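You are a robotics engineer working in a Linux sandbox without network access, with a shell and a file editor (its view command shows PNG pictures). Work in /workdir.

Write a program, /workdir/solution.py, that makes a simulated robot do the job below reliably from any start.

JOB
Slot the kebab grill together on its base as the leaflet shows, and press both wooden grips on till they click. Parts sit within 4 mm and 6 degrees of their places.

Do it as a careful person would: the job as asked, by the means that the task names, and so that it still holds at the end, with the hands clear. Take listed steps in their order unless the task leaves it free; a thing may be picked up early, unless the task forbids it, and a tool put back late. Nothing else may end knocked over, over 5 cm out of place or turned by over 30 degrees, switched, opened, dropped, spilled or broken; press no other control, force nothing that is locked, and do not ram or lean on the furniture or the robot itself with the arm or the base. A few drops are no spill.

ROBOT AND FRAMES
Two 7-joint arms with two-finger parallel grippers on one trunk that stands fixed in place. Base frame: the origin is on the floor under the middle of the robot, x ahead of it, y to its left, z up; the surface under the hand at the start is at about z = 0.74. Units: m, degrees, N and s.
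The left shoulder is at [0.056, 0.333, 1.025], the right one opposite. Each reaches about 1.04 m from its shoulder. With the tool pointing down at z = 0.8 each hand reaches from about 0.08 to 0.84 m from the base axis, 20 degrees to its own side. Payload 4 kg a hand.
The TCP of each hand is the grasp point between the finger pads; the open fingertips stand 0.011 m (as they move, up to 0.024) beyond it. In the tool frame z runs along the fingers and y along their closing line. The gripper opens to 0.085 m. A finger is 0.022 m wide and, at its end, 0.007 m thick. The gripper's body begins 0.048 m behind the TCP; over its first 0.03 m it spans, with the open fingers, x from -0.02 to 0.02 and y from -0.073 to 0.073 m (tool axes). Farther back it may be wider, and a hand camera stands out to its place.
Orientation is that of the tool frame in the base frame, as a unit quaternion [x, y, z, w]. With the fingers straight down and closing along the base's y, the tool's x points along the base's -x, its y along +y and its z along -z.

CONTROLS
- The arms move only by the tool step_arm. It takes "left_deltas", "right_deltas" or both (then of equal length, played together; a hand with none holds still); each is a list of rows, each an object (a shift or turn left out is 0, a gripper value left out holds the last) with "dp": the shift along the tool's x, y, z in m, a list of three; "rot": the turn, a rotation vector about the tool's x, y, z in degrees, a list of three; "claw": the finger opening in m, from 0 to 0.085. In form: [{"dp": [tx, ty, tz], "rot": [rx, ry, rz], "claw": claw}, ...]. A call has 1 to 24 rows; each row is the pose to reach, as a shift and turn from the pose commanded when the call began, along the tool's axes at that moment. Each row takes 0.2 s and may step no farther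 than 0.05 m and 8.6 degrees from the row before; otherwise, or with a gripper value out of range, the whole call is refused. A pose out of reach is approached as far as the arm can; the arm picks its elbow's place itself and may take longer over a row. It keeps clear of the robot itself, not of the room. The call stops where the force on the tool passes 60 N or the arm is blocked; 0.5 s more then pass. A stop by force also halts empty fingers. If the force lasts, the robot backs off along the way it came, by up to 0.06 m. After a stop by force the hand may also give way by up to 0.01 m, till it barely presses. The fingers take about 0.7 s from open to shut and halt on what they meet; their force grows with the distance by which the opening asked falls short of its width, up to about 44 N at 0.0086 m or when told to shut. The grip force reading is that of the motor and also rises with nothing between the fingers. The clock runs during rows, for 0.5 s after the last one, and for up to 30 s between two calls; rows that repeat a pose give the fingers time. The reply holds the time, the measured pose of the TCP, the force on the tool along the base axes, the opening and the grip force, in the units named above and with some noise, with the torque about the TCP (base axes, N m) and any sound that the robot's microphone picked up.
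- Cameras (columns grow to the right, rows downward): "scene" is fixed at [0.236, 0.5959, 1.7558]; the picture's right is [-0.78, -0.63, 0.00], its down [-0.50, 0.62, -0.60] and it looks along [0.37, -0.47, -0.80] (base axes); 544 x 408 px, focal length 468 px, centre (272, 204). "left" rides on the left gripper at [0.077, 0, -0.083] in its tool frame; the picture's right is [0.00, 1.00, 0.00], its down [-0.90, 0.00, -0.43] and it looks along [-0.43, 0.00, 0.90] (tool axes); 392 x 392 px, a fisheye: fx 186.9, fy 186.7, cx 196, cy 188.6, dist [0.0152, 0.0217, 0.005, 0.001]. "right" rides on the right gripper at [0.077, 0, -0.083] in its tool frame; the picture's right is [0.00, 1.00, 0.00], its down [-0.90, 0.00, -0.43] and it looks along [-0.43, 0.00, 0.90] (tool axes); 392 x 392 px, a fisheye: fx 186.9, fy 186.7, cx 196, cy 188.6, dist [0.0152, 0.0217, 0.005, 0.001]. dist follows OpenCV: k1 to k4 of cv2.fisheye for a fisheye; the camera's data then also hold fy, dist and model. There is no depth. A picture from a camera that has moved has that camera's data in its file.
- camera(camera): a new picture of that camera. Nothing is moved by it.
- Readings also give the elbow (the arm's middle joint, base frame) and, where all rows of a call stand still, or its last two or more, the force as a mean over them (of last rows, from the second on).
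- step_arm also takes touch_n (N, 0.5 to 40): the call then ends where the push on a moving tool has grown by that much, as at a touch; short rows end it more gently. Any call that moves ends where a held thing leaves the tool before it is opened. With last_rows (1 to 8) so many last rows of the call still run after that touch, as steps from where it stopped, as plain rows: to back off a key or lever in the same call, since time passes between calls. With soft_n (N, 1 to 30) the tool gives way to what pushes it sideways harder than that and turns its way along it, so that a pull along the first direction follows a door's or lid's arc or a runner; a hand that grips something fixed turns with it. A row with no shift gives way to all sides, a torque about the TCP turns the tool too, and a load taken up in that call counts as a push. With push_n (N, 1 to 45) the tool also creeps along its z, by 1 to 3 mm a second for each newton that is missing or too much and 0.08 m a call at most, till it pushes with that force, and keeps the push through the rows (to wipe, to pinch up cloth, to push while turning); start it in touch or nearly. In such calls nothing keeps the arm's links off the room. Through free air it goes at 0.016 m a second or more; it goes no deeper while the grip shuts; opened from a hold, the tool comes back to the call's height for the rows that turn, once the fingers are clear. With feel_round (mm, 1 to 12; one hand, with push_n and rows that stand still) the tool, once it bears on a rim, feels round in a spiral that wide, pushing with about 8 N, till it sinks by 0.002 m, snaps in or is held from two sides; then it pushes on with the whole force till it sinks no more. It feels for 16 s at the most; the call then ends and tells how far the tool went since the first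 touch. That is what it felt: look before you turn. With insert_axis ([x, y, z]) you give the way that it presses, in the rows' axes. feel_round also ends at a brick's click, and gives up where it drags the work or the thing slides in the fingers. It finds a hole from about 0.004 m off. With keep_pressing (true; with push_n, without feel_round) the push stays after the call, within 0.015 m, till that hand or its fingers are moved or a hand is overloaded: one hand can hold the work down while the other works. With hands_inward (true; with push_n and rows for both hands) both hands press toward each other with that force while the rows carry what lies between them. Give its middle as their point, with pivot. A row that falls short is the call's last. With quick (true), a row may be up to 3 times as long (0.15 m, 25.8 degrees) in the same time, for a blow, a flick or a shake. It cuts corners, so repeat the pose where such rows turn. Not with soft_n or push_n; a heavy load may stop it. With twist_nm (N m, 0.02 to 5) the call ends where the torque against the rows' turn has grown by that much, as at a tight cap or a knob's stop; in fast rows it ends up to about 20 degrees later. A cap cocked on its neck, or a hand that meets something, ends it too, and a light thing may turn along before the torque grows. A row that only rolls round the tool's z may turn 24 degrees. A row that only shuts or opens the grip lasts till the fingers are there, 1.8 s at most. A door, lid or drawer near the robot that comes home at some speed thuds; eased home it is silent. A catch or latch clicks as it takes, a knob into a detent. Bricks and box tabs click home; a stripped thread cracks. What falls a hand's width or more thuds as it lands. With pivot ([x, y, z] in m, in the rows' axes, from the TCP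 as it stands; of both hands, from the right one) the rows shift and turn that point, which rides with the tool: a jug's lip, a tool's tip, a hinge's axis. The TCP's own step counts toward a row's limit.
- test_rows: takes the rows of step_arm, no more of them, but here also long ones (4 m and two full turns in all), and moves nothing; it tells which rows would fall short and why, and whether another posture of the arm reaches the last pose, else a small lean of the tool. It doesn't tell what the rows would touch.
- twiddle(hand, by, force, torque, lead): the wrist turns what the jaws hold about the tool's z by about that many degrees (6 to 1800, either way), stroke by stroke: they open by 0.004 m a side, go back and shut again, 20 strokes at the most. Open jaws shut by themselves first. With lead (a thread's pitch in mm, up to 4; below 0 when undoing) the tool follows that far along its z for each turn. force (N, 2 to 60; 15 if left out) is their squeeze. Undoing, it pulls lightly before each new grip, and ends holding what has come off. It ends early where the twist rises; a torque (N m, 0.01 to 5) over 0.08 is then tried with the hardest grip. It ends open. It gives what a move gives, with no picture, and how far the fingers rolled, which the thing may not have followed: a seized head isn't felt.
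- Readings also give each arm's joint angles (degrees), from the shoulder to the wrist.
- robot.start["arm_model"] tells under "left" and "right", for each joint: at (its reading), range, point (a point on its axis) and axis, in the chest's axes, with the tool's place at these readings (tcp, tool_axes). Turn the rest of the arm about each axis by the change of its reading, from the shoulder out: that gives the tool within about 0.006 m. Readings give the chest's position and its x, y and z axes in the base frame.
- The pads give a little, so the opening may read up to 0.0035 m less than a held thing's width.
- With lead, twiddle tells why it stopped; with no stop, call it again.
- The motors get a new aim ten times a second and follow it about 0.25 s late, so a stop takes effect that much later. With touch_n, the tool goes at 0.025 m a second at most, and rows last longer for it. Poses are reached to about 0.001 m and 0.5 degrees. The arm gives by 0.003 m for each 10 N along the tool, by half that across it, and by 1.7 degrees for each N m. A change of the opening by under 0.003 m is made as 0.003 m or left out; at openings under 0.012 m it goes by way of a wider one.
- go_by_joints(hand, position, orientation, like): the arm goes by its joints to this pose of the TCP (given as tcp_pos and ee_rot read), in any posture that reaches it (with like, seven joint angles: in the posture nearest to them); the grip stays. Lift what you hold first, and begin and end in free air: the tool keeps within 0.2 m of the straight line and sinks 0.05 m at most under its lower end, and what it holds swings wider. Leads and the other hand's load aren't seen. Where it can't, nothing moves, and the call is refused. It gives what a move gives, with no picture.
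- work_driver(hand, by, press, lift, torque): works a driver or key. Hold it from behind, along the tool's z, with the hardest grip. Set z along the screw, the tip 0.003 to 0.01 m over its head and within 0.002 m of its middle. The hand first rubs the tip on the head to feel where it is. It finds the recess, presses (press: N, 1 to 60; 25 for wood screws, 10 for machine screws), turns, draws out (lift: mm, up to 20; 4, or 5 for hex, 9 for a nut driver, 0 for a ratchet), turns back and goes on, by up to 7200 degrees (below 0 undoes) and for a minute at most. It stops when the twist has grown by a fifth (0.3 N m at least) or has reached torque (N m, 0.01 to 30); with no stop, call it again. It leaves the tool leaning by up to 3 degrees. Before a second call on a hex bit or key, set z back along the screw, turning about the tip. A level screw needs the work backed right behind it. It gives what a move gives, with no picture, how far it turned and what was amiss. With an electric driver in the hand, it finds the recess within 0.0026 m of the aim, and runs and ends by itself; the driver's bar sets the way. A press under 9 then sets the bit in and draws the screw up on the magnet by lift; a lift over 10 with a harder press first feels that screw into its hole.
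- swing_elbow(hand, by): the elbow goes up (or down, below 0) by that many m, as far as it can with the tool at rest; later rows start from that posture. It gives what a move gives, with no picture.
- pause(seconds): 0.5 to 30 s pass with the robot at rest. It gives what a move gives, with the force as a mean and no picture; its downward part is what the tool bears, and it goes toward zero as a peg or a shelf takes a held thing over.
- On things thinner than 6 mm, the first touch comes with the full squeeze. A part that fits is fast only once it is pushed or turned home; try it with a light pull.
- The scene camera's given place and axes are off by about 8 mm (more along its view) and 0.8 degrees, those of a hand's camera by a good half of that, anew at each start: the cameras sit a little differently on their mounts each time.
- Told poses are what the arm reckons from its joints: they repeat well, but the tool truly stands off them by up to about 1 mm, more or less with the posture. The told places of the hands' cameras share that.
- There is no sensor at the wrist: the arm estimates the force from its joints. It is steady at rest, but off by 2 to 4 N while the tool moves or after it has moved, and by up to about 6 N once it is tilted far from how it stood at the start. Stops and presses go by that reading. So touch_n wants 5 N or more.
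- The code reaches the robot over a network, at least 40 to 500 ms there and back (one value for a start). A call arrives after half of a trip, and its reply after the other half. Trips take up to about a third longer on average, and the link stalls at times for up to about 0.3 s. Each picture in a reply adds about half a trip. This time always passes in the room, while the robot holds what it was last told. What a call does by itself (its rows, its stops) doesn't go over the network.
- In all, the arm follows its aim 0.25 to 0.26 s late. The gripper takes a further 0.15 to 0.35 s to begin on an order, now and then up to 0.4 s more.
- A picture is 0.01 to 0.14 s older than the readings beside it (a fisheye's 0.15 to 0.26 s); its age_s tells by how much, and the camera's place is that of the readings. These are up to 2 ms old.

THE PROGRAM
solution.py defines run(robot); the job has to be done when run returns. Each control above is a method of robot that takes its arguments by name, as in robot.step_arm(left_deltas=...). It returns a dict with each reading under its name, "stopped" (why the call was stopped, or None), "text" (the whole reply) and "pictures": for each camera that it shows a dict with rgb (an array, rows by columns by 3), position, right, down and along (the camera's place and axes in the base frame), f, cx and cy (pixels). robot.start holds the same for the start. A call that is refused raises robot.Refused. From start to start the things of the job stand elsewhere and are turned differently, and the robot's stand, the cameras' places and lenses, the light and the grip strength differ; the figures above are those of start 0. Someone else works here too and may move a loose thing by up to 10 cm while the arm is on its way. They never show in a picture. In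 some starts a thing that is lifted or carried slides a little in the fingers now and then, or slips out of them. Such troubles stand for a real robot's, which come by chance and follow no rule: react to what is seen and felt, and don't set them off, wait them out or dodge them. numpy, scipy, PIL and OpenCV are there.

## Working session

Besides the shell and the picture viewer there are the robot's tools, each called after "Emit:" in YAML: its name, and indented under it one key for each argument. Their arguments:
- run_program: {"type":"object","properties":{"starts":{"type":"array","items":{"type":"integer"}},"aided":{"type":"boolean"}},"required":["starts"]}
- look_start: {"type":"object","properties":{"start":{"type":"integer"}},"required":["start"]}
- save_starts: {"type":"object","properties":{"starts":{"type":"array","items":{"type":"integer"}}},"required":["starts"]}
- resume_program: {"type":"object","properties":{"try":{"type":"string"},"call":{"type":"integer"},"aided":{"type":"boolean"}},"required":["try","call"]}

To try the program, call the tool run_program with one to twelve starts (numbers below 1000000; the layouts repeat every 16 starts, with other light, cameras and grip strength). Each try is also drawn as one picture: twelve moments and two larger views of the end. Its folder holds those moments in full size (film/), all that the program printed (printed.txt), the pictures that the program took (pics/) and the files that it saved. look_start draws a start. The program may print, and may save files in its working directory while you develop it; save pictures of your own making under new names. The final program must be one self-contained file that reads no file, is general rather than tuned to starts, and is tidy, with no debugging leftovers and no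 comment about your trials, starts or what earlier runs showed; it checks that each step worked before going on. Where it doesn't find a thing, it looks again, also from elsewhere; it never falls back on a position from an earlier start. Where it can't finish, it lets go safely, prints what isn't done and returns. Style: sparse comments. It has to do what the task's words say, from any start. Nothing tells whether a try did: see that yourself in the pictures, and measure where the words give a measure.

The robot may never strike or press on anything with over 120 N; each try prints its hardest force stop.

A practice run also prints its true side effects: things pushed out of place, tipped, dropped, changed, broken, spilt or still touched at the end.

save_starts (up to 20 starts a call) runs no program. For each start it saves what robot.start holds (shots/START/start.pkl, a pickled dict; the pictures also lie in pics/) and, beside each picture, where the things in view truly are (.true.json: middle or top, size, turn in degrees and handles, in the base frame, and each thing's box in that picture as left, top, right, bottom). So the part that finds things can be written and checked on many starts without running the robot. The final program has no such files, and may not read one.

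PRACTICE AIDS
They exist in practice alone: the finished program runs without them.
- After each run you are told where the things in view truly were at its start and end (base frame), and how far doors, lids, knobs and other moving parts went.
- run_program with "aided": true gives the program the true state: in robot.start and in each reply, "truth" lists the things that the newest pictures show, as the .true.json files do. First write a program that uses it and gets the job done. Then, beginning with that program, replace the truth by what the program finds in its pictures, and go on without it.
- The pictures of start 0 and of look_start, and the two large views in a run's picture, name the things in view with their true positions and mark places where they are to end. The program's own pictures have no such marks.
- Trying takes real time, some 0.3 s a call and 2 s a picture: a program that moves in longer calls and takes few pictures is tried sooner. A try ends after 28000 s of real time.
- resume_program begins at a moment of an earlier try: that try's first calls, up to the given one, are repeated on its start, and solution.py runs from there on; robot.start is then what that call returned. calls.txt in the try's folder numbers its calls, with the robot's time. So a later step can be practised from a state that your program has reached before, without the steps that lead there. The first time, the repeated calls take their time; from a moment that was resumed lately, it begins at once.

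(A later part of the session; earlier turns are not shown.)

```bash
cd /workdir; cat src/b_shapes.py; cat src/a_geom.py | head -90; cat runs/052_start65/printed.txt; echo; cat runs/052_start69/printed.txt; cat mk.sh; cat dev/res.py; cat dev/drop.py
```

```text
# Shapes, in mm. Each part stands on z = 0 as it is fitted, and the fingers close along its y.

def mirrored(half):
    return list(half) + [(-u, v) for u, v in half[::-1]]


def rectangle(u0, u1, v0, v1):
    return [(u0, v0), (u1, v0), (u1, v1), (u0, v1)]


def circle(u, v, r, n=12):
    return [(u + r * math.cos(a), v + r * math.sin(a)) for a in np.arange(n) * 2 * math.pi / n]


class Prism:
    def __init__(self, outline, axis, lo, hi):
        self.outline, self.axis = np.array(outline, float) * MM, axis
        self.lo, self.hi = lo * MM, hi * MM
        a, b = (np.insert(self.outline, axis, end, 1) for end in (self.lo, self.hi))
        u, v = self.outline.T
        d = np.roll(self.outline, -1, 0) - self.outline
        out = d[:, ::-1] * [1, -1] * np.sign(u @ np.roll(v, -1) - v @ np.roll(u, -1))
        side = np.insert(out / norm(out, axis=1, keepdims=True), axis, 0, 1)
        cap = np.tile(np.eye(3)[axis], (len(a), 1))
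        # Each edge: its two ends and the normals of the two faces that meet in it.
        self.edges = np.concatenate([np.stack(e, 1) for e in (
            (a, np.roll(a, -1, 0), -cap, side), (b, np.roll(b, -1, 0), cap, side),
            (a, b, np.roll(side, 1, 0), side))])
        self.corners = np.concatenate([a, b])

    def blocks(self, eye, points):
        """Which of the sight lines from eye to points pass through the prism."""
        k, d = self.axis, points - eye
        with np.errstate(divide='ignore', invalid='ignore'):
            ta, tb = (self.lo - eye[k]) / d[:, k], (self.hi - eye[k]) / d[:, k]
            t0 = np.maximum(np.minimum(ta, tb), 0)
            t1 = np.minimum(np.maximum(ta, tb), 1 - 0.7 * MM / norm(d, axis=1))
            d = np.delete(d, k, 1)[:, None]
            a = self.outline - np.delete(eye, k)
            e = np.roll(a, -1, 0) - a
            det = d[..., 0] * e[:, 1] - d[..., 1] * e[:, 0]
            t = (a[:, 0] * e[:, 1] - a[:, 1] * e[:, 0]) / det
            s = (a[:, 0] * d[..., 1] - a[:, 1] * d[..., 0]) / det
            beyond = (s >= 0) & (s < 1) & (t > t0[:, None])
            return (t0 < t1) & ((beyond.sum(1) % 2 == 1) | (beyond & (t < t1[:, None])).any(1))


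def block(x0, x1, y0, y1, z0, z1):
    return Prism(rectangle(x0, x1, y0, y1), 2, z0, z1)


def hues(rgb):
    r, g, b = np.moveaxis(np.log(np.maximum(rgb, 0) + 0.02), -1, 0)
    return np.stack([g, r - g, b - g], -1)


class Shape:
    """Prisms and wires give the outline, the solids hide what lies behind, and the boxes keep the hands off.
    colour is relative to the table's and shows at the spots; tolerance is its spread in log hues."""

    def __init__(self, name, prisms, colour=(), tolerance=(), spots=(), solids=None, boxes=None, wires=()):
        self.name, self.colour, self.tolerance = name, np.array(colour), np.array(tolerance)
        self.spots = np.array(spots) * MM
        wires = np.pad(np.reshape(wires, (-1, 2, 3)) * MM, ((0, 0), (0, 2), (0, 0)))  # edges without faces
        self.edges = np.concatenate([p.edges for p in prisms] + [wires])
        self.solids = prisms if solids is None else solids
        self.boxes = [(p.corners.min(0), p.corners.max(0)) for p in boxes or self.solids or prisms]
        self.rim = np.concatenate([p.corners for p in boxes or prisms])
        self.lo, self.hi = self.rim.min(0), self.rim.max(0)
        self.middle, self.size = (self.lo + self.hi) / 2, norm(self.hi - self.lo)
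        self.hull = lattice(*(np.linspace(a, b, int((b - a) / 0.02) + 2) for a, b in zip(self.lo, self.hi)))

    def likeness(self, hue):
        return np.exp(-0.5 * (((hue - hues(self.colour)) / self.tolerance) ** 2).sum(-1))

    def distance(self, points):
        return np.min([norm(np.maximum(lo - points, points - hi).clip(0), axis=1) for lo, hi in self.boxes], 0)


WIRE = 3.5 * MM
BASE = Shape('base', [block(-149.7, 149.7, -89.4, 89.4, 6.5, 30)], (0.28, 0.3, 0.35), (0.6, 0.12, 0.12),
             lattice((-135, -60, 60, 135), (-30, 30), [20]), solids=[block(-149, 149, -89, 89, 6.5, 12)]
             + [block(-149.7, 149.7, y, y + 2.1, 6.5, 30) for y in (-89.4, 87.3)]
             + [block(x, x + 2.4, -89.4, 89.4, 6.5, 30) for x in (-149.7, 147.3)])
END = Shape('end plate', [Prism(mirrored([
    (36, 22), (42, 0), (86, 0), (86, 107), (79, 114), (71, 114), (67, 110), (67, 80), (63, 80), (63, 110),
    (59, 114), (45, 114), (36, 134), (25, 134), (25, 150)]), 1, -1.5, 1.5)], (0.24, 0.24, 0.27), (0.8, 0.14, 0.13),
    [*lattice((-76, 76), [0], (12, 55, 100)), *lattice((-45, 45), [0], (35, 102)), *lattice((-15, 15), [0], (65, 140))],
    boxes=[block(-x, x, -1.5, 1.5, 0, z) for x, z in ((86, 114), (40, 134), (25, 150))])
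END_EDGE = MM * np.insert(mirrored([(12, 22), (39, 11), (55, 0), (80, 0), (86, 22), (86, 50), (86, 78), (84, 109),
                                    (55, 114), (40, 126), (18, 150), (0, 87), (20, 87)]), 1, 0, 1)
SIDE = Shape('side plate', [Prism(mirrored([
    (109, 0), (112.8, 4), (112.8, 40), (117.2, 40), (117.2, 4), (121, 0), (133, 0), (140, 7), (140, 73),
    (133, 80)]), 1, -1.5, 1.5)], (0.58, 0.26, 0.23), (0.9, 0.36, 0.22),
    lattice((-129, -95, -35, 35, 95, 129), [0], (14, 45, 70)))
VENTS = MM * lattice(range(-90, 91, 30), [0], [29])
COAL = Shape('charcoal plate', [block(-111, 111, -60, 60, 0, 3)], (0.64, 0.64, 0.68), (0.5, 0.08, 0.07),
             lattice((-100, -72, -45, 45, 72, 100), (-50, -33, -14, 14, 33, 50), [3]),
             boxes=[block(-111, 111, -60, 60, 0, 3), block(-30, 30, -2, 2, 0, 42)])
GRID = Shape('wire grid', [Prism(circle(x, 32.5, 6.5), 1, -18, 18) for x in (-76.6, 76.6)], (0.46, 0.37, 0.35),
             (0.55, 0.15, 0.15), lattice((-77, 77), (-9, 9), [32.5]),
             boxes=[block(-80, 80, -108, 108, 0, 7)] + [block(x, x + 13, -25, 25, 0, 39) for x in (-83, 70)],
             wires=[lattice((-76, 76), [26.35 * k], [5.5]) for k in range(-4, 5)]
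             + [lattice([x], (-106, 106), [1.9]) for x in (-56.5, 56.5)])
GRIP = Shape('wooden grip', [Prism(mirrored([(11, 0), (11, 22), (9.8, 24.8), (7, 26)]), 0, -37.5, 37.5)],
             (0.45, 0.33, 0.3), (0.6, 0.18, 0.17), lattice((-28, -10, 10, 28), [0], [13]))
RACK = Shape('rack', [block(x, x + 30, -112, 112, 0, 12) for x in (-75, 45)]
             + [block(-45, 45, y, y + 20, 0, 12) for y in (-70, 50)]
             + [block(x, x + 30, y - 10, y + 10, 0, 39) for x in (-75, 45) for y in (-96, -32, 32, 96)], solids=[])

# Places in the frame of the base, in the leaflet's order.
PLACES = {END: [flat(x * MM, 0, 12 * MM, 90) for x in (-115, 115)],
          SIDE: [flat(0, y * MM, 52 * MM) for y in (-65, 65)],
          COAL: [flat(0, 0, 55 * MM)],
          GRID: [flat(0, 0, 128.3 * MM, 90)],
          GRIP: [flat(x * MM, 0, 147 * MM, 90) for x in (-115, 115)]}


def fingertip(gap):
    """How far the fingertips stand beyond the TCP at this opening."""
    return math.sqrt(0.057 ** 2 - (gap / 2 - 0.0051) ** 2) - 0.032


def hand_hulls(gap):
    """The gripper as convex pieces in the tool frame."""
    h, tip = gap / 2 / MM, fingertip(gap) / MM
    pieces = [lattice((-20, 20), (-35, 35), (-48, -70)), lattice((-38, 38), (-42, 42), (-72, -160)),
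              lattice((-46, 46), (-46, 46), (-160, -350))]
    for s in ([1, 1, 1], [1, -1, 1]):
        pieces.append(s * np.concatenate([lattice((-11, 11), (h, h + 8), [tip]),
                                          lattice((-13, 13), (h, h + 15), [tip - 45])]))
        pieces.append(s * np.concatenate([lattice((-20, 20), (h, h + 22), [tip - 42]),
                                          lattice((-20, 20), (5, 58 + 0.35 * h), (-60, -100))]))
    return [p * MM for p in pieces] + [lattice((40, 105), (-22, 22), (-75, -125)) * MM]


@functools.lru_cache(None)
def hand_points(gap):
    mix = np.linspace(0, 1, 7)[:, None, None, None]
    return [np.unique((p[:, None] * mix + p * (1 - mix)).reshape(-1, 3).round(4), axis=0) for p in hand_hulls(gap)]


"""Builds the slot-together kebab grill: end plates, side plates, charcoal plate, grid, grips."""
import collections
import contextlib
import copy
import functools
import itertools
import math

import cv2
import numpy as np
from numpy.linalg import norm
from scipy.spatial import KDTree
from scipy.spatial.transform import Rotation

TABLE = 0.74
X, Y, Z = np.eye(3)
MM = 0.001


def rv(v):
    return cv2.Rodrigues(np.radians(np.asarray(v, float)))[0]


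def rz(deg):
    return rv(deg * Z)


def rotvec(R):
    return Rotation.from_matrix(R).as_rotvec(degrees=True)


def wrap(a, period=360.0):
    return (a + period / 2) % period - period / 2


def heading(v):
    return math.degrees(math.atan2(v[1], v[0]))


def angle(a, b):
    return math.degrees(math.atan2(norm(np.cross(a, b)), a @ b))


def at(p, z):
    return np.array([p[0], p[1], z])


def lattice(*axes):
    return np.stack(np.meshgrid(*axes, indexing='ij'), -1).reshape(-1, len(axes)).astype(float)


class Pose:
    def __init__(self, t=(0, 0, 0), R=np.eye(3)):
        self.t, self.R = np.array(t, float), np.array(R, float)

    def __mul__(self, other):
        return Pose(self(other.t), self.R @ other.R)

    def __call__(self, points):
        return np.asarray(points) @ self.R.T + self.t

    def inv(self):
        return Pose(-self.R.T @ self.t, self.R.T)

    def shifted(self, d):
        return Pose(self.t + d, self.R)

    def near(self, other, shift, turn, level=False):
        d = (other.t - self.t)[:2 if level else 3]
        return norm(d) < shift and norm(rotvec(self.R.T @ other.R)) < turn

    @property
    def yaw(self):
        return heading(self.R[:, 0])

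    @property
    def tilt(self):
        return angle(self.R[:, 2], Z)


def flat(x, y, z, yaw=0.0):
    return Pose([x, y, z], rz(yaw))


HALF_TURN = flat(0, 0, 0, 180)


Setback: the part slipped out of the fingers
Setback: the part slipped out of the fingers
Setback: the part slipped out of the fingers
Setback: the part slipped out of the fingers
Setback: the part slipped out of the fingers
Setback: the part slipped out of the fingers
Setback: the part slipped out of the fingers
Setback: the part slipped out of the fingers
Not done: side plate not fitted, charcoal plate not fitted, wire grid not fitted, wooden grip not fitted, wooden grip not fitted

Setback: the part slipped out of the fingers
Setback: the wire grid is out of reach
Setback: the wire grid is not to be seen
Setback: the wire grid is not to be seen
Setback: the wire grid is out of reach
Setback: the wire grid is out of reach
Setback: the wire grid is out of reach
Not done: wire grid not fitted, wooden grip not fitted, wooden grip not fitted
#!/bin/bash
cd /workdir
for f in src/[a-y]*.py; do python3 -c "import sys;print(open('$f').read().strip()+'\n\n')"; done | python3 -c "import sys;print(sys.stdin.read().rstrip())" > clean.py
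if [ "$1" = final ]; then cp clean.py solution.py; else cat clean.py dev/z_log.py > solution.py; fi
python3 -c "import ast;ast.parse(open('solution.py').read())"; wc -l clean.py
# builds solution.py that restores the job's state from a shot of an earlier run (for resume_program)
import sys,pickle,os,numpy as np
run,k=sys.argv[1],int(sys.argv[2]); stop=sys.argv[3] if len(sys.argv)>3 else 'None'
spot=sys.argv[4]
os.system('cd /workdir && ./mk.sh')
S=pickle.load(open(f'/workdir/runs/{run}/shots.pkl','rb')); st=pickle.load(open('/workdir/shots/0/start.pkl','rb'))
mounts={c:[np.array(x).tolist() for x in [d for d in S if d['cam']==c][-1]['mount']] for c in('left','right')}
lit=lambda B:[(n,t.tolist(),R.tolist()) for n,t,R in B]
model={a:{'point':[np.array(st['arm_model'][a]['point'][0]).tolist()]} for a in('left','right')}
open('/workdir/solution.py','a').write(f'''

_SH = {{s.name: s for s in (BASE, END, SIDE, COAL, GRID, GRIP, RACK)}}
_init2 = Job.__init__
def _restored(j, robot):
    robot.start.setdefault('arm_model', {model!r})
    _init2(j, robot)
    for a in j.arms: a.mount.renew(Pose(*{mounts!r}[a.name]))
    B = [fixed(_SH[n], Pose(t, R)) for n, t, R in {lit(S[k]['bodies'])!r}]
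    j.base = B[0]; j.furniture = [b for b in B if b.shape is RACK]
    for b in B[1:]:
        if b.shape is RACK: continue
        home = [p for p in j.vacant(b.shape) if b.pose.near(j.base.pose * p, 0.006, 6)]
        j.enter(b.shape, home[0]) if home else j.loose.append(b)
    j.ground = cv2.convexHull(np.concatenate([Pose(t, R)(_SH[n].rim) for n, t, R in {lit(S[8]['bodies'])!r}])[:, :2].astype(np.float32))
    for a in j.arms: a.bound = (a.side * j.ground[:, 0, 1]).max() + 0.15
    j.spot = np.array({spot})
    j.stands = [fixed(_SH[n], Pose(t, R)) for n, t, R in {lit(S[8]['bodies'][1:5])!r}]
Job.__init__ = _restored
_step2 = Job.step
def _limited(j):
    if len(j.fitted) >= {stop}: raise Enough('enough')
    _step2(j)
Job.step = _limited
''')
open('/workdir/solution.py','a').write('''
_w3 = Job.work
def _few(j, attempt):
    if attempt > 3: L('GIVEUP'); raise Enough('giveup')
    _w3(j, attempt)
Job.work = _few
''')
# builds a practice solution.py that lets parts fall on purpose: drop.py "{'end plate':1,...}" stop_after_fitted seed
import sys,os
os.system('cd /workdir && ./mk.sh')
open('/workdir/solution.py','a').write(f'''

_TO_DROP, _STOP, _SEED = {sys.argv[1]}, {sys.argv[2]}, {sys.argv[3]}
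_carry = Hands.carry
def _dropping_carry(j, way, goal, height=None):
    shape, arm = way.part.shape, way.arm
    if 'rng' not in _S: _S['rng'] = np.random.default_rng(_SEED + int(np.asarray(j.robot.start['pictures']['scene']['rgb']).sum()))
    rng = _S['rng']
    if way.part in j.loose and not way.part.tumbled and _TO_DROP.get(shape.name, 0) > 0 and (
            height is None and True or height and rng.random() < 0.3):
        _TO_DROP[shape.name] -= 1
        follow = arm.follow
        def cut(poses, *a, **k):
            if len(poses) < 6: return follow(poses, *a, **k)
            del arm.follow
            n = int(rng.uniform(0.3, 0.6) * len(poses)); start = arm.pose
            rows = [{{'dp': d.t.tolist(), 'rot': rotvec(d.R).tolist()}} for d in (start.inv() * p for p in poses[:n])]
            if n > 24: follow(poses[:n - 10]); start = arm.pose; rows = [{{'dp': d.t.tolist(), 'rot': rotvec(d.R).tolist()}} for d in (start.inv() * p for p in poses[n - 10:n])]
            rows[-3 if len(rows) > 2 else 0]['claw'] = min(way.width + 0.015, 0.085)
            arm.call('step_arm', **{{arm.name + '_deltas': rows}}); arm.call('pause', seconds=1); arm.claw(max(way.width - 0.009, 0)); L('DROP', shape.name, arm.pose.t)
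            raise Trouble('dropped on purpose')
        arm.follow = cut
    try: return _carry(j, way, goal, height)
    finally: arm.__dict__.pop('follow', None)
Hands.carry = _dropping_carry
_step2 = Job.step
def _limited(j):
    if len(j.fitted) >= _STOP: L('ENOUGH'); raise Enough('enough')
    _step2(j)
Job.step = _limited
_w3 = Job.work
def _few(j, attempt):
    if attempt > 4: L('GIVEUP'); raise Enough('giveup')
    _w3(j, attempt)
Job.work = _few
''')
```

```bash
cd /workdir; cat dev/sc.py; python3 dev/sc.py 052_start65 | cut -c1-220 | head -90
```

```text
# calls between the last picture before a later tour and that tour
import sys,glob,json,numpy as np
for run in sys.argv[1:]:
    F=sorted(glob.glob(f'/workdir/runs/{run}/pics/*.json'),key=lambda f:int(f.split('/')[-1].split('_')[0]))
    F=[f for f in F if not f.split('/')[-1].startswith('000')]
    C=[l.split() for l in open(f'/workdir/runs/{run}/calls.txt')]
    cam=[i for i,c in enumerate(C) if c[3]=='camera']
    side=''.join(f.split('_')[-1][0] for f in F); P=np.array([json.load(open(f))['position'] for f in F])
    k=8
    while k<=len(F)-8:
        if side[k:k+8]=='llllrrrr' and abs(P[k:k+8,2]-P[:8,2]).max()<0.01:
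            a,b=cam[k-1],cam[k]
            print(run[-2:],F[k-1].split('/')[-1][:3],'call',C[a][0],'t',C[a][1],' '.join('%.1f%s'%(float(C[i][1])-float(C[i-1][1]),C[i][3][0].replace('s','')) for i in range(a+1,b))[:150],'| tour',C[b][0],len(F),len(cam))
            k+=8
        else: k+=1
65 233 call 204 t 317.6 1.1 1.0 1.0 1.0 3.1 1.0 1.0 1.0 1.0 1.3 1.6 1.4 1.4 5.3g 1.0 1.0 2.6g 1.0 1.0 1.0 1.0 | tour 226 126 126
65 464 call 423 t 618.0 1.1 0.9 1.0 1.0 3.2 1.0 1.0 0.9 1.0 1.4 1.6 5.2 1.0 2.7g 1.0 0.9 3.3g 0.9 1.0 | tour 443 126 126
65 674 call 622 t 1114.3 1.1 1.0 1.0 0.9 2.6 2.6 0.8 2.0 7.8g 1.6 1.0 0.9 1.0 | tour 636 126 126
65 751 call 697 t 1270.3 1.1 1.0 2.5 2.6 0.9 3.0 1.0 1.0 | tour 706 126 126
65 828 call 772 t 1422.7 1.0 1.0 1.0 1.0 2.5 2.4 0.9 1.8 8.0g 1.0 0.9 1.0 1.0 | tour 786 126 126
65 932 call 874 t 1640.0 1.1 1.0 1.0 1.0 2.5 1.3 2.7 2.0 4.0g 1.0 0.9 2.8g 1.5 0.9 1.0 1.0 | tour 891 126 126
65 101 call 952 t 1798.1 1.0 1.0 1.0 1.0 2.6 1.1 2.6 2.2 4.1g 1.0 1.0 3.4g 1.0 1.0 0.9 1.0 | tour 969 126 126
```

```bash
cd /workdir; cat dev/z_log.py; cat dev/t23.py; ls runs/052_start65 runs/052_start69; sed -n 1,200p src/d_search.py
```

```text
# ---- development logging ----
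import pickle as _pk, traceback as _tb, time as _time
np.set_printoptions(suppress=True, linewidth=220, precision=4)
_S = {'shots': [], 'log': open('log.txt', 'w'), 'job': None, 'truth': [], 'depth': 0, 'events': []}
_NAMES = {'grill base': BASE, 'grill end plate': END, 'grill side plate': SIDE, 'charcoal plate': COAL, 'wire grid': GRID, 'wooden grip': GRIP}
class Enough(BaseException): pass
def _now(): return _S['job'].arms[0].readings['time'] if _S['job'] else 0
def L(*a):
    print('%6.1f' % _now(), ' ' * _S['depth'], *a, file=_S['log'], flush=True)
def _err(body):
    T = [t for t in _S['truth'] if _NAMES.get(t['name']) is body.shape]
    if not T: return ''
    t = min(T, key=lambda t: norm(centre(body) - t['centre']))
    return 'err %s t%.0f/%.0f' % (((centre(body) - t['centre']) * 1000).round(1), t['tilt'], body.pose.tilt)
def _show(x):
    if isinstance(x, Body): return '%s%s y%.0f' % (x.shape.name[:4], centre(x).round(3), x.pose.yaw)
    if isinstance(x, Way): return '%s %s lean%.0f c%.1f' % (x.arm.name, _show(x.part) + ' w%.0f ' % (x.width * 1000) + _show(x.goal), angle(x.tool().R[:, 2], -Z), x.cost)
    if isinstance(x, Pose): return 'P%s y%.0f' % (x.t.round(3), x.yaw)
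    if isinstance(x, (bool, np.bool_)): return str(x)
    if isinstance(x, float): return '%.2f' % x
    return ''
def _wrap(cls, name, after=None, quiet=False):
    if not hasattr(cls, name): return
    f = getattr(cls, name)
    def g(self, *a, **k):
        if not quiet: L('>' + name, *[_show(x) for x in a])
        _S['depth'] += 1; t0 = _time.process_time()
        try: r = f(self, *a, **k)
        except Trouble as e:
            L('TROUBLE in', name, e); raise
        finally: _S['depth'] -= 1
        if after: after(self, r, *a)
        elif r is not None: L('<' + name, _show(r), 'cpu %.0f' % (_time.process_time() - t0))
        return r
    setattr(cls, name, g)
_call = Arm.call
def _logged_call(self, control, **k):
    if control == 'swing_elbow': L('  * SWING', self.name, k, self.read('elbow'), self.read('joint angles').round())
    try: return _call(self, control, **k)
    except self.robot.Refused as e:
        L('  * REFUSED', control, self.name, str(e)[:80], self.pose.t, self.read('joint angles').round(), k.get('position') and np.round(k['position'], 3), k.get('like') and np.round(k['like'])); raise
    finally:
        if control == 'swing_elbow': L('  * SWUNG', self.read('elbow'), self.read('joint angles').round())
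        extra = [l for l in self.readings['text'].split('\n') if l and not l.startswith(('time', 'left', 'right', 'chest'))]
        if extra: L('  *', self.name, self.pose.t, 'F', self.read('ft_force'), 'gap', self.gap, [e[:160] for e in extra], self.read('joint angles').round())
Arm.call = _logged_call
_follow = Arm.follow
def _logged_follow(self, poses, *a, **k):
    p0 = self.pose; r = _follow(self, poses, *a, **k)
    if not r and 'touch_n' not in k: L('  * SHORT', self.name, 'from', p0.t, 'to', poses[-1].t, poses[-1].R[:, 2].round(2), 'at', self.pose.t, self.pose.R[:, 2].round(2), 'off %.1f' % norm(rotvec(self.pose.R.T @ poses[-1].R)), len(poses), self.read('joint angles').round(), self.posture(poses[-1]).round())
    return r
Arm.follow = _logged_follow
def _look(self, arm):
    rep = self.robot.camera(camera=arm.name); d = dict(rep['pictures'][arm.name])
    d.update(cam=arm.name, truth=rep.get('truth'), tag='%.0f' % _now(), mount=(arm.mount.pose.t, arm.mount.pose.R),
             state={k: v for k, v in arm.readings.items() if k not in ('arm_model', 'pictures', 'text', 'truth')},
             bodies=[(b.shape.name, b.pose.t, b.pose.R) for b in self.besides()])
    if _S['shots'] and _S['shots'][-1]['tag'] == d['tag']: _S['truth'] = _S['truth'] + (d['truth'] or [])
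    else: _S['truth'] = d['truth'] or []
    _S['shots'].append(d)
    v = View(d, arm.mount, [(a.pose, a.gap) for a in (arm, self.other(arm))]); v.n = len(_S['shots']) - 1
    return v
Bench.look = _look
_fit = fit
def fit(views, bodies, *a, **k):
    _fit(views, bodies, *a, **k); _S['last'] = bodies
    for v in views:
        _S['shots'][v.n]['fit'] = ((v.pose.t, v.pose.R), [(b.shape.name, b.pose.t, b.pose.R) for b in bodies])
def _scores(bs): return ' '.join('%s %.2f/%d' % (b.shape.name[:4], b.score, b.seen) for b in bs)
def _after_gauge(self, seat, way, place, turn):
    d = way.arm.pose * way.held; g = seat * way.held; slid = way.first.inv() * way.held if hasattr(way, 'first') else Pose()
    L('gauge #%d' % (len(_S['shots']) - 2), 'off', ((d.inv() * g).t * 1000).round(1), rotvec(d.R.T @ g.R).round(2), 'slid', (slid.t * 1000).round(1), rotvec(slid.R).round(1), _scores(_S['last']), _err(_S['last'][0]))
def _after_take(self, ok, way):
    if ok: way.first = way.held; L('<take', _show(way), 'gap', way.arm.gap, 'force', way.arm.read('grip_force'), 'span %.3f' % norm(way.arm.stretch(way.arm.pose)), way.arm.read('joint angles').round())
    else: L('<take none', len(self.misses), 'gap', way.arm.gap)
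def _after_track(self, r, part, views, *a):
    L('track', [v.n for v in views][:3], _show(part), _scores(_S['last']), _err(part),
      *(['play'] + [(b.chain[1].x * b.chain[1].sigma * [1e3, 1e3, 1e3, 1, 1, 1]).round(1) for b in list(self.fitted.values())[-2:]] if part is self.base else []))
def _after_survey(self, r):
    for b in self.grill + self.loose: L('  ', _show(b), '%.2f' % b.score, _err(b))
_shift = Arm.shift
def _logged_shift(self, d):
    p = self.pose.t; _shift(self, d)
    _S.setdefault('steps', []).append('%.1f:%.1f%s' % ((self.pose.t[2] - 0.74) * 1000, self.push, '' if norm(d[:2]) < 5e-4 else '~'))
Arm.shift = _logged_shift
def _after_steps(self, r, *a):
    L('steps', r, ' '.join(_S.pop('steps', [])), *(['seat %.1f' % ((a[1].t[2] - 0.74) * 1000), 'F', a[0].arm.read('ft_force')] if len(a) > 1 and isinstance(a[1], Pose) else []))
_wrap(Bench, 'survey', lambda s, r, v: _after_survey(s, r)); _wrap(Bench, 'review', lambda s, r, *a: _after_survey(s, r)); _wrap(Bench, 'track', _after_track, True)
_wrap(Bench, 'find', lambda s, r, sh, *a: s.ground is not None and L('find', sh.name, r and (_show(r), '%.2f' % r.rating, _err(r))), True)
_wrap(Bench, 'find_fallen', lambda s, r, sh, *a: L('fallen', sh.name, r and (_show(r), '%.2f' % r.rating, r.tumbled, _err(r))), True)
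def _after_hanging(self, part, way, views):
    s = way.pads.inv() * (views[0].tool.pose.inv() * part.pose) * way.held.inv() * way.pads
    if way.part.tumbled: L('hanging #%d' % views[0].n, 'slid', (s.t * 1000).round(1), rotvec(s.R).round(1), '%.2f' % part.score, _err(part))
_wrap(Hands, 'hanging', _after_hanging, True)
_wrap(Hands, 'take', _after_take, True); _wrap(Hands, 'gauge', _after_gauge, True); _wrap(Hands, 'lower', _after_steps, True); _wrap(Hands, 'press', _after_steps, True)
for _n in ('base_goal', 'vantage', 'headroom'): _wrap(Job, _n, None, True)
for _n in 'install click relay drag recentre let_go rescue hand_over'.split(): _wrap(Job, _n)
_work = Job.work
def _logged_work(self, *a):
    try: _work(self, *a)
    except Exception as e:
        isinstance(e, Trouble) or L('BUG', _tb.format_exc()[-900:]); L('SETBACK', repr(e), _truth_now(self.robot) if _S['truth'] else ''); raise
Job.work = _logged_work
def _truth_now(robot):
    return [(t['name'][-10:], t['centre'], t['yaw'], t['tilt']) for t in robot.camera(camera='scene').get('truth') or [] if t['name'] in _NAMES]
_rolled = rolled_right
def rolled_right(views, grip, others):
    b = _rolled(views, grip, others); L('rolled', 'cap', b.pose.R[:, 2].round(2), 'rating %.2f' % b.rating, [(t['yaw'], t['tilt']) for t in _S['truth'] if t['name'] == 'wooden grip' and norm(centre(b) - t['centre']) < .02][:1]); return b
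_init = Bench.__init__
def _logged_init(self, robot): _init(self, robot); _S['job'] = self
Bench.__init__ = _logged_init
_tour = Bench.tour
def _logged_tour(self, n):
    r = _tour(self, n); _S['truth'] = [t for d in _S['shots'][-8:] for t in d['truth'] or []]; L('tour', len(_S['shots']) - 8); return r
Bench.tour = _logged_tour
def _verdict(robot):
    T = {}
    for c in ('left', 'right', 'scene'):
        for t in robot.camera(camera=c).get('truth') or []:
            if t['name'] in _NAMES: T[t['name'], tuple(t['centre'])] = t
    base = [t for t in T.values() if t['name'] == 'grill base']
    if not base: return
    B = flat(*base[0]['centre'][:2], TABLE, base[0]['yaw']); out = []; worst = 0
    for t in T.values():
        sh = _NAMES[t['name']]
        if sh is BASE: continue
        e = min((B.inv()(t['centre']) - p(sh.middle) for p in PLACES[sh]), key=norm) * 1000
        worst = max(worst, norm(e)); out.append('%s%s' % (sh.name[:4], e.round().astype(int)) + (' t%d' % t['tilt'] if t['tilt'] > 1 else ''))
    L('VERDICT', 'OK' if worst < 4 and len(out) == 8 else 'BAD', len(out), 'worst %.1f' % worst, *out)
_run = run
def run(robot):
    try: _run(robot)
    except Enough: L('ENOUGH')
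    except Exception:
        L(' < '.join(l.strip() for l in _tb.format_exc().splitlines()[::-1] if l.startswith('    ') and '^' not in l and '~' not in l and 'try:' not in l)[:500], _tb.format_exc().splitlines()[-1]); print(_tb.format_exc().splitlines()[-1])
    finally:
        if _S['truth']: _verdict(robot)
        _pk.dump(_S['shots'], open('shots.pkl', 'wb'))
# offline: state from a shot, search for the fallen part in the tour, plan the rescue
import sys,pickle,time; sys.path.insert(0,'/workdir')
from clean import *
np.set_printoptions(suppress=True,linewidth=200,precision=3)
SH={s.name:s for s in (BASE,END,SIDE,COAL,GRID,GRIP,RACK)}
NAMES={'grill base':BASE,'grill end plate':END,'grill side plate':SIDE,'charcoal plate':COAL,'wire grid':GRID,'wooden grip':GRIP}
class Rb: pass
def restore(run,k):
    S=pickle.load(open(f'/workdir/runs/{run}/shots.pkl','rb'))
    r=Rb(); r.start=pickle.load(open('/workdir/shots/0/start.pkl','rb')); j=Job(r)
    for a in j.arms: a.mount.renew(Pose(*[d for d in S if d['cam']==a.name][-1]['mount']))
    B=[fixed(SH[n],Pose(t,R)) for n,t,R in S[k]['bodies']]
    j.base=B[0]; j.furniture=[b for b in B if b.shape is RACK]
    for b in B[1:]:
        if b.shape is RACK: continue
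        home=[p for p in j.vacant(b.shape) if b.pose.near(j.base.pose*p,0.006,6)]
        if home: j.enter(b.shape,home[0])
        else:
            b.tumbled=min(b.pose.tilt,abs(b.pose.tilt-90) if b.shape is GRIP else 99)>4; j.loose.append(b)
    j.ground=cv2.convexHull(np.concatenate([Pose(t,R)(SH[n].rim) for n,t,R in S[8]['bodies']])[:,:2].astype(np.float32))
    for a in j.arms: a.bound=(a.side*j.ground[:,0,1]).max()+0.15
    def view(d):
        j.arms[0].readings.update(d['state']); a=j.arms[d['cam']=='right']
        return View(d,a.mount,[(b.pose,b.gap) for b in (a,j.other(a))])
    return j,S,view
def lean(t): return angle(t.R[:,2],-Z)
def plan(j,part):
    t0=time.time(); print('direct',j.placing(j.ways(part))[0])
    o=j.rescuing(part)
    if o:
        w0=o[1]; w=w0.lifted(); c,o=j.passing(w); g=w0.held.inv(); print('swing %.0f'%norm(rotvec(w.held.R.T@w0.held.R)),'lean %.0f'%lean(w0.tool()),'place %.1f'%j.placing([w])[0],end=' ')
        print(w.arm.name,'w%.0f c%.1f'%(w.width*1e3,w.cost),g.t,g.R[:,2].round(1),'lean %.0f'%lean(w.tool()),'pass %.1f'%c,o and (centre(o.part),'tilt %.0f'%o.part.pose.tilt,'leans %.0f %.0f'%(lean(w.tool(o.part.pose)),lean(o.tool())),o.held.inv().t,o.held.inv().R[:,2].round(2),'place %.1f'%j.placing([o])[0]))
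    else:
        print('NO PLAN')
    print('%.0fs'%(time.time()-t0),flush=True)
if __name__=='__main__':
    run,k,shape=sys.argv[1],int(sys.argv[2]),eval(sys.argv[3])
    j,S,view=restore(run,k); V=[view(d) for d in S[k:k+8]]
    j.loose=[b for b in j.loose if not b.tumbled]
    T={tuple(t['centre']):t for d in S[k:k+8] for t in d['truth'] if NAMES.get(t['name']) is shape}
    T=[t for t in T.values() if all(norm(centre(b)-t['centre'])>0.01 for b in j.besides() if b.shape is shape)]; print([(t['centre'],t['tilt']) for t in T])
    t0=time.time(); p=j.find_fallen(shape,V,around(T[0]['centre']+np.array([.04,-.03,0]),0.14)); print(p and (centre(p),p.pose.tilt,p.rating,p.score),'%.0fs'%(time.time()-t0))
    if p and shape in FACE_HOLDS: j.loose.append(p); plan(j,p)
runs/052_start65:
calls.txt
film
film.png
pics
printed.txt
solution.py

runs/052_start69:
calls.txt
film
film.png
pics
printed.txt
solution.py
# Searching the pictures

CELL = 0.004
JOGS = [jog for way in (X, Y, Z, -X, -Y, -Z) for jog in (Pose(6 * MM * way), Pose(R=rv(5 * way)))]


def look_up(image, uv):
    u, v = np.moveaxis(np.clip(np.rint(uv), 0, len(image) - 1).astype(int), -1, 0)
    return image[v, u]


def colour_map(view, shape, others):
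    """How well each pixel shows the part's colour, and which pixels no known body accounts for."""
    hue, free = hues(view.image), view.clear.copy()
    like = shape.likeness(hue)
    for body in (body for body in others if body.shape.solids):
        aside = np.ones_like(free)
        for solid in body.shape.solids:
            view.cover(aside, body.pose(np.linspace(solid.edges[:, 0], solid.edges[:, 1], 5)), 0)
        free *= np.maximum(aside, like > body.shape.likeness(hue) + 0.4)
    return free * cv2.dilate(like, np.ones((3, 3))), free


def edge_map(view, others):
    """Where the picture has edges that no known body accounts for."""
    light = np.log(cv2.GaussianBlur(view.image.mean(2), (0, 0), 1) + 0.1)
    edges = np.clip(norm(np.gradient(light), axis=0) / 0.025 - 0.8, 0, 1)
    for body, solid in ((body, solid) for body in others for solid in body.shape.solids):
        lines = view.project(body.pose(np.linspace(solid.edges[:, 0], solid.edges[:, 1], 9, axis=1)))
        cv2.polylines(edges, lines.round().astype(np.int32), False, 0, 4)
    return view.clear * cv2.blur(cv2.dilate(edges, np.ones((3, 3))), (5, 5)), view.clear


def vote(views, maps, points):
    """For each point, the mean of the maps over the views in which it counts."""
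    total, count = 0.06, 0.2
    for view, (value, weight) in zip(views, maps):
        uv = view.project(points)
        total, count = total + look_up(value, uv), count + look_up(weight, uv)
    return total / count


def edge_match(views, shape, R, t, tumbled=False, blur=2.5):
    """For many poses: how well the outline lies on steps of colour."""
    a, b, n1, n2 = shape.edges.transpose(1, 0, 2)
    length = norm(b - a, axis=1)
    count = (length / (shape.size / 14)).round().astype(int)
    count = np.maximum(count, length > 0.012)
    i = np.repeat(np.arange(len(a)), count)
    part = (np.arange(len(i)) - (np.cumsum(count) - count)[i] + 0.5) / count[i]
    points, along, n1, n2 = a[i] + part[:, None] * (b - a)[i], (b - a)[i], n1[i], n2[i]
    total = seen = whole = 0
    for view in views:
        sight = points - np.einsum('nji,nj->ni', R, view.pose.t - t)[:, None]
        n, m = np.nonzero(((sight * n1).sum(2) < 0) != ((sight * n2).sum(2) < 0))
        out = np.cross(along[m], sight[n, m])
        extent = norm(out, axis=1) / norm(sight[n, m], axis=1) ** 2 / count[i][m]
        out *= (np.sign((out * (n1 + n2)[m]).sum(1)) * norm(sight[n, m], axis=1) / norm(out, axis=1))[:, None]
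        inner, outer = (view.project(np.einsum('nij,nj->ni', R[n], points[m] + out * k / view.lens[0]) + t[n])
                        for k in (-0.7 * blur, blur))
        clear = look_up(view.clear, outer) * look_up(view.clear, inner) * extent
        inner, outer = look_up(view.image, inner), look_up(view.image, outer)
        contrast = norm(outer - shape.colour, axis=1)
        step = np.where(tumbled & (contrast < 0.5), norm(outer - inner, axis=1),
                        ((outer - inner) * (outer - shape.colour)).sum(1) / (contrast + 0.05))
        total = total + np.bincount(n, np.clip(step / (0.1 + 0.5 * contrast), 0, 1) * clear, len(t))
        seen, whole = seen + np.bincount(n, clear, len(t)), whole + np.bincount(n, extent, len(t))
    return total / (np.maximum(seen, (2 if tumbled else 0.6) * whole / len(views)) + 1e-9)


def resting(shape, tip=0, spin=0, floor=0):
    """The pose in which the part, turned about its x and y, has its lowest corner so many mm over the table."""
    R = rv(tip * X) @ rv(spin * Y)
    return Pose(at(-R @ shape.middle, TABLE + floor * MM - (shape.rim @ R[2]).min()), R)


def tumbles(shape, step, floors):
    """Poses with every side up, so many degrees apart."""
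    return [resting(shape, tip, spin, floor) for tip in range(-90, 91, step) for floor in floors
            for spin in np.linspace(0, 360, 1 + int(360 / step * math.cos(math.radians(tip))), endpoint=False)]


def loosen(body, shift, turn):
    """Lets the next fit move a body that far: over the table, or every way if it has tumbled."""
    pose = body.pose
    up = abs(pose.R[2]) > 0.7
    lean = 2 if body.shape in (END, SIDE) else 0.2
    slack = [shift] * 3 + [turn] * 3 if body.tumbled else [*np.where(up, 0.4, shift), *np.where(up, turn, lean)]
    body.chain[0].renew(pose, slack)
    return body


def likely_poses(signs, shape, rests, region, possible):
    """Turns, places and matches of the poses at which the part's points show their signs best."""
    @functools.cache
    def layer(sign, k):
        return sign(lattice(xs, ys, [k * CELL])).reshape(len(xs), -1).astype(np.float32)

    def mean(sign, points):
        cells = np.rint(points / CELL).astype(int) + [margin, margin, 0]
        return sum(layer(sign, k)[i:i + nx:stride, j:j + ny:stride] for i, j, k in cells.tolist()).ravel() / len(cells)

    margin, stride = math.ceil(shape.size / 2 / CELL), 1 + (shape.size > 0.1)
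    xs, ys = (np.arange(a - margin * CELL, b + margin * CELL, CELL) for a, b in region)
    nx, ny = len(xs) - 2 * margin, len(ys) - 2 * margin
    places = lattice(xs[margin:margin + nx:stride], ys[margin:margin + ny:stride], [0])
    found = []
    for rest, yaw in itertools.product(rests, np.arange(0, 180, min(12, 1.4 / shape.size))):
        pose = flat(0, 0, 0, yaw) * rest
        match = math.prod(mean(sign, pose(points)) for sign, points in signs)
        best = np.flatnonzero(match > 0.4 ** len(signs))
        best = best[np.argsort(-match[best])[:max(600 // len(rests), 8)]]
        found.append((np.tile(pose.R, (len(best), 1, 1)), places[best] + pose.t, match[best]))
    R, t, match = map(np.concatenate, zip(*found))
    best = np.argsort(-match * possible(R, t))[:20000]
    return R[best], t[best], match[best] * possible(R[best], t[best])


def room(points, bodies):
    return min([body.distance(points).min() for body in bodies] + [1.0])


def search(views, shape, rests, region, others, tumbled=False):
    """The best fit of a part that rests in one of these ways, turned anyhow, within the spans of x and y."""
    def possible(R, t):
        """Which poses are not inside another body, and rest on the table or over something that can bear them."""
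        middle, lowest = t + R @ shape.spots.mean(0), t[:, 2] + (R[:, 2] @ shape.rim.T).min(1)
        solid = [body for body in others if body.shape is not RACK or shape not in (END, SIDE)]
        under = np.column_stack([middle[:, :2], lowest])
        borne = np.any([lowest < TABLE + 0.02] + [body.distance(under) < shape.size / 4 for body in others], 0)
        return (borne | (not tumbled)) * math.prod(body.distance(middle) > 0 for body in solid)

    def rated(pose):
        body = loosen(Body(shape, Link(pose), tumbled=tumbled), 10, 6)
        refit(views, [body], others, reaches=(6, 6, 4, 4, 2.5, 2) if tumbled else (6, 4, 2.5, 2))
        whole = [len(view.outline(body, [body])[0]) for view in views]
        in_view = min(1, 4 * body.seen / (sum(whole) + 1), 1 if not tumbled else sum(whole) / (2 * max(whole) + 1))
        points = body.pose(shape.hull)
        touches = not tumbled or min(abs(points[:, 2].min() - TABLE), room(points, others)) < 0.02
        if touches and possible(body.pose.R[None], body.pose.t[None])[0]:
            body.rating = body.score * min(1, 0.3 + tint(body.pose(shape.spots)).mean() / 0.7) * in_view
        return body

    dark = tumbled and shape is END  # it may lie on the base, which has its colour
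    masks = [body for body in others if not dark or body.shape is not BASE]
    tint = functools.partial(vote, views, [colour_map(view, shape, masks) for view in views])
    signs = [(tint, shape.spots)]
    if dark:
        signs.append((functools.partial(vote, views, [edge_map(view, others) for view in views]), END_EDGE))
    R, t, match = likely_poses(signs, shape, rests, region, possible)
    if not len(t):
        return None
    quality = match ** 0.5 * np.concatenate(
        [edge_match(views, shape, R[k:k + 2000], t[k:k + 2000], tumbled) for k in range(0, len(t), 2000)])
    middles, bodies = t + R @ shape.middle, []
    for n in range(300 if tumbled else 6):
        k = np.argmax(quality)
        bodies.append(rated(Pose(t[k], R[k])))
        alike = abs((R * R[k]).sum(1)).min(1) > (0.99 if tumbled else 0.96)
        quality[alike & (norm(middles - middles[k], axis=1) < 0.012)] = 0
        if not quality.any() or n >= 40 and best_of(bodies).rating > 0.8:
            break
    for jog in JOGS * tumbled:
        bodies.append(rated(best_of(bodies).pose * Pose(shape.middle) * jog * Pose(-shape.middle)))
    return best_of(bodies) if best_of(bodies).rating else None


def best_of(bodies):
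    return max(bodies, key=lambda body: body.rating)


def refit(views, bodies, others=(), **options):
    """A fit that leaves the views' own links as they were."""
    links = {link: link.x for view in views for link in view.chain}
    fit(views, bodies, others, **options)
    for link, x in links.items():
        link.set(x)
```

```bash
cd /workdir; ls runs/052_start65/pics | grep png | tr '\n' ' ' | cut -c1-2200; echo; sed -n 415,445p runs/052_start65/calls.txt | cut -c1-160 | head -5; cat dev/sb.py
```

```text
000_left.png 000_right.png 000_scene.png 012_left.png 021_left.png 030_left.png 038_left.png 051_right.png 058_right.png 063_right.png 071_right.png 084_left.png 091_left.png 1006_left.png 1012_left.png 1029_left.png 1033_left.png 1039_left.png 1046_left.png 1056_right.png 1063_right.png 1067_right.png 1074_right.png 1082_left.png 1088_left.png 1102_left.png 1108_left.png 118_left.png 119_right.png 122_left.png 123_right.png 142_left.png 143_right.png 147_left.png 148_right.png 159_left.png 166_left.png 192_left.png 193_right.png 210_left.png 211_right.png 218_left.png 219_right.png 227_left.png 233_left.png 257_left.png 263_left.png 271_left.png 279_left.png 286_right.png 294_right.png 301_right.png 309_right.png 320_left.png 325_left.png 347_left.png 348_right.png 353_left.png 354_right.png 406_left.png 407_right.png 445_left.png 446_right.png 450_left.png 451_right.png 460_left.png 464_left.png 485_left.png 492_left.png 499_left.png 506_left.png 515_right.png 522_right.png 529_right.png 537_right.png 548_left.png 554_left.png 569_left.png 575_left.png 590_left.png 596_left.png 612_left.png 618_left.png 631_left.png 636_left.png 649_left.png 655_left.png 668_left.png 674_left.png 688_left.png 695_left.png 702_left.png 710_left.png 720_right.png 725_right.png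 730_right.png 737_right.png 748_left.png 751_left.png 760_left.png 767_left.png 774_left.png 781_left.png 792_right.png 799_right.png 804_right.png 811_right.png 822_left.png 828_left.png 842_left.png 849_left.png 856_left.png 864_left.png 874_right.png 881_right.png 888_right.png 894_right.png 905_left.png 911_left.png 926_left.png 932_left.png 950_left.png 957_left.png 964_left.png 969_left.png 979_right.png 985_right.png 991_right.png 996_right.png 

415 610.5 s go_by_joints
416 611.7 s step_arm
417 612.7 s step_arm
418 613.7 s step_arm
419 613.7 s camera
# for runs of the final build: the picture before each later tour and two of that tour
import sys,glob,json,cv2,numpy as np
sys.path.insert(0,'/workdir/dev'); from mont import montage
ims=[]
for run in sys.argv[3:]:
    F=sorted(glob.glob(f'/workdir/runs/{run}/pics/*.json'),key=lambda f:int(f.split('/')[-1].split('_')[0]))
    F=[f for f in F if not f.split('/')[-1].startswith('000')]
    T={int(l.split()[0]):float(l.split()[1]) for l in open(f'/workdir/runs/{run}/calls.txt')}
    side=''.join(f.split('_')[-1][0] for f in F); N=[int(f.split('/')[-1].split('_')[0]) for f in F]
    P=np.array([json.load(open(f))['position'] for f in F])
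    k=8
    while k<=len(F)-8:
        if side[k:k+8]=='llllrrrr' and abs(P[k:k+8,2]-P[:8,2]).max()<0.01:
            print(run,'tour at call',N[k],'t',T.get(N[k]),'prev call',N[k-1],T.get(N[k-1]))
            for i in eval(sys.argv[1]):
                im=(255*(cv2.imread(F[k+i][:-4]+'png')[:300]/255.)**0.7).astype(np.uint8); cv2.putText(im,'%s %d'%(run[-2:],N[k+i]),(4,22),0,0.8,(0,255,255),2); ims.append(im)
            k+=8
        else: k+=1
cv2.imwrite('/workdir/v/m.png',montage(ims,6,float(sys.argv[2])))
```

View /workdir/runs/052_start69/film.png

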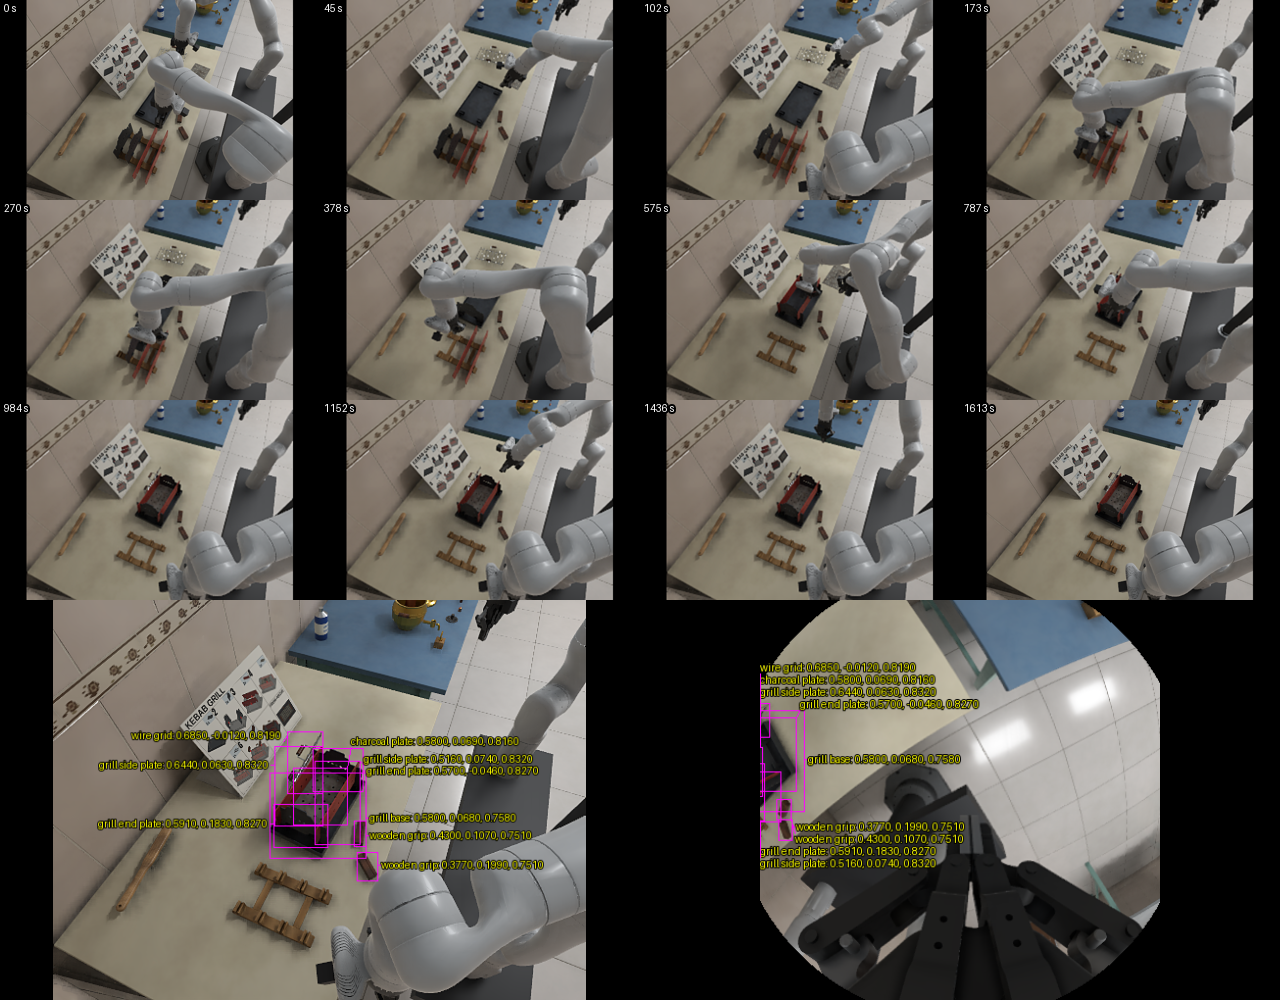

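```bash
cd /workdir; sed -n 1,75p src/c_sight.py; cat runs/052_start65/pics/012_left.json
```

```text
# Cameras and model fitting

CAMERA_AXES = np.array([[0, -0.9026, -0.4305], [1, 0, 0], [0, -0.4305, 0.9026]])
CAMERA = Pose([0.077, 0, -0.083], CAMERA_AXES / norm(CAMERA_AXES, axis=0))


class Link:
    """A pose that a fit may vary; slack is its spread along (mm) and about (degrees) its own axes."""

    def __init__(self, pose, slack=(0,) * 6):
        self.prior, self.pose = pose, pose
        self.sigma = np.array(slack, float) * [MM, MM, MM, 1, 1, 1]
        self.x = np.zeros(6)

    def renew(self, pose, slack=(0,) * 6):
        self.__init__(pose, slack)

    def set(self, x):
        self.x = x
        d = x * self.sigma
        self.pose = self.prior * Pose(d[:3], rv(d[3:]))


def frames(chain):
    return list(itertools.accumulate((link.pose for link in chain), Pose.__mul__))


class Body:
    def __init__(self, shape, *chain, tumbled=False):
        self.shape, self.chain, self.tumbled = shape, chain, tumbled
        self.seen = self.matched = self.rating = 0

    @property
    def pose(self):
        return frames(self.chain)[-1]

    @property
    def score(self):
        return self.matched / (self.seen + 4)

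    def distance(self, points):
        return self.shape.distance(self.pose.inv()(points))


def sample(image, uv):
    uv = np.asarray(uv, np.float32)
    return cv2.remap(image, uv[..., 0], uv[..., 1], cv2.INTER_LINEAR)


def nearest_peak(s, response, reach):
    peak = np.zeros(response.shape, bool)
    peak[:, 1:-1] = (response[:, 1:-1] >= response[:, :-2]) & (response[:, 1:-1] > response[:, 2:])
    k = np.argmax(response * peak * (abs(s) <= reach) * np.exp(-0.5 * (s / reach) ** 2), 1)
    i = np.arange(len(k))
    near = np.clip(k[:, None] + np.arange(-4, 5), 0, len(s) - 1)
    weight = np.maximum(response[i[:, None], near] - 0.75 * response[i, k][:, None], 0) + 1e-9
    return (weight * s[near]).sum(1) / weight.sum(1), response[i, k] * peak[i, k]


class View:
    """One picture of a hand camera. hands lists (tool pose, opening), the camera's own hand first."""

    def __init__(self, picture, mount, hands):
        self.lens = picture['f'], picture['fy'], picture['cx'] - 0.5, picture['cy'] - 0.5, picture['dist']
        axes = np.stack([picture['right'], picture['down'], picture['along']], 1)
        told = Pose(picture['position'], Rotation.from_matrix(axes).as_matrix())
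        self.tool = Link(told * CAMERA.inv(), (0.6, 0.6, 0.6, 0.12, 0.12, 0.12))
        self.chain = self.tool, mount
        rgb = np.asarray(picture['rgb'], np.float32)
        self.clear = self.unblocked(rgb.shape[:2], hands)
        self.image = cv2.GaussianBlur(rgb, (0, 0), 0.6)
        self.image /= self.table_colour()

    @property
    def pose(self):
{"position": [0.6029, 0.2698, 1.1833], "right": [-0.0056, -1.0, 0.0009], "down": [-0.9953, 0.0057, 0.0966], "along": [-0.0966, -0.0004, -0.9953], "f": 186.9, "cx": 196.0, "cy": 188.6, "fy": 186.7, "dist": [0.0152, 0.0217, 0.005, 0.001], "model": "fisheye", "age_s": 0.193}
```

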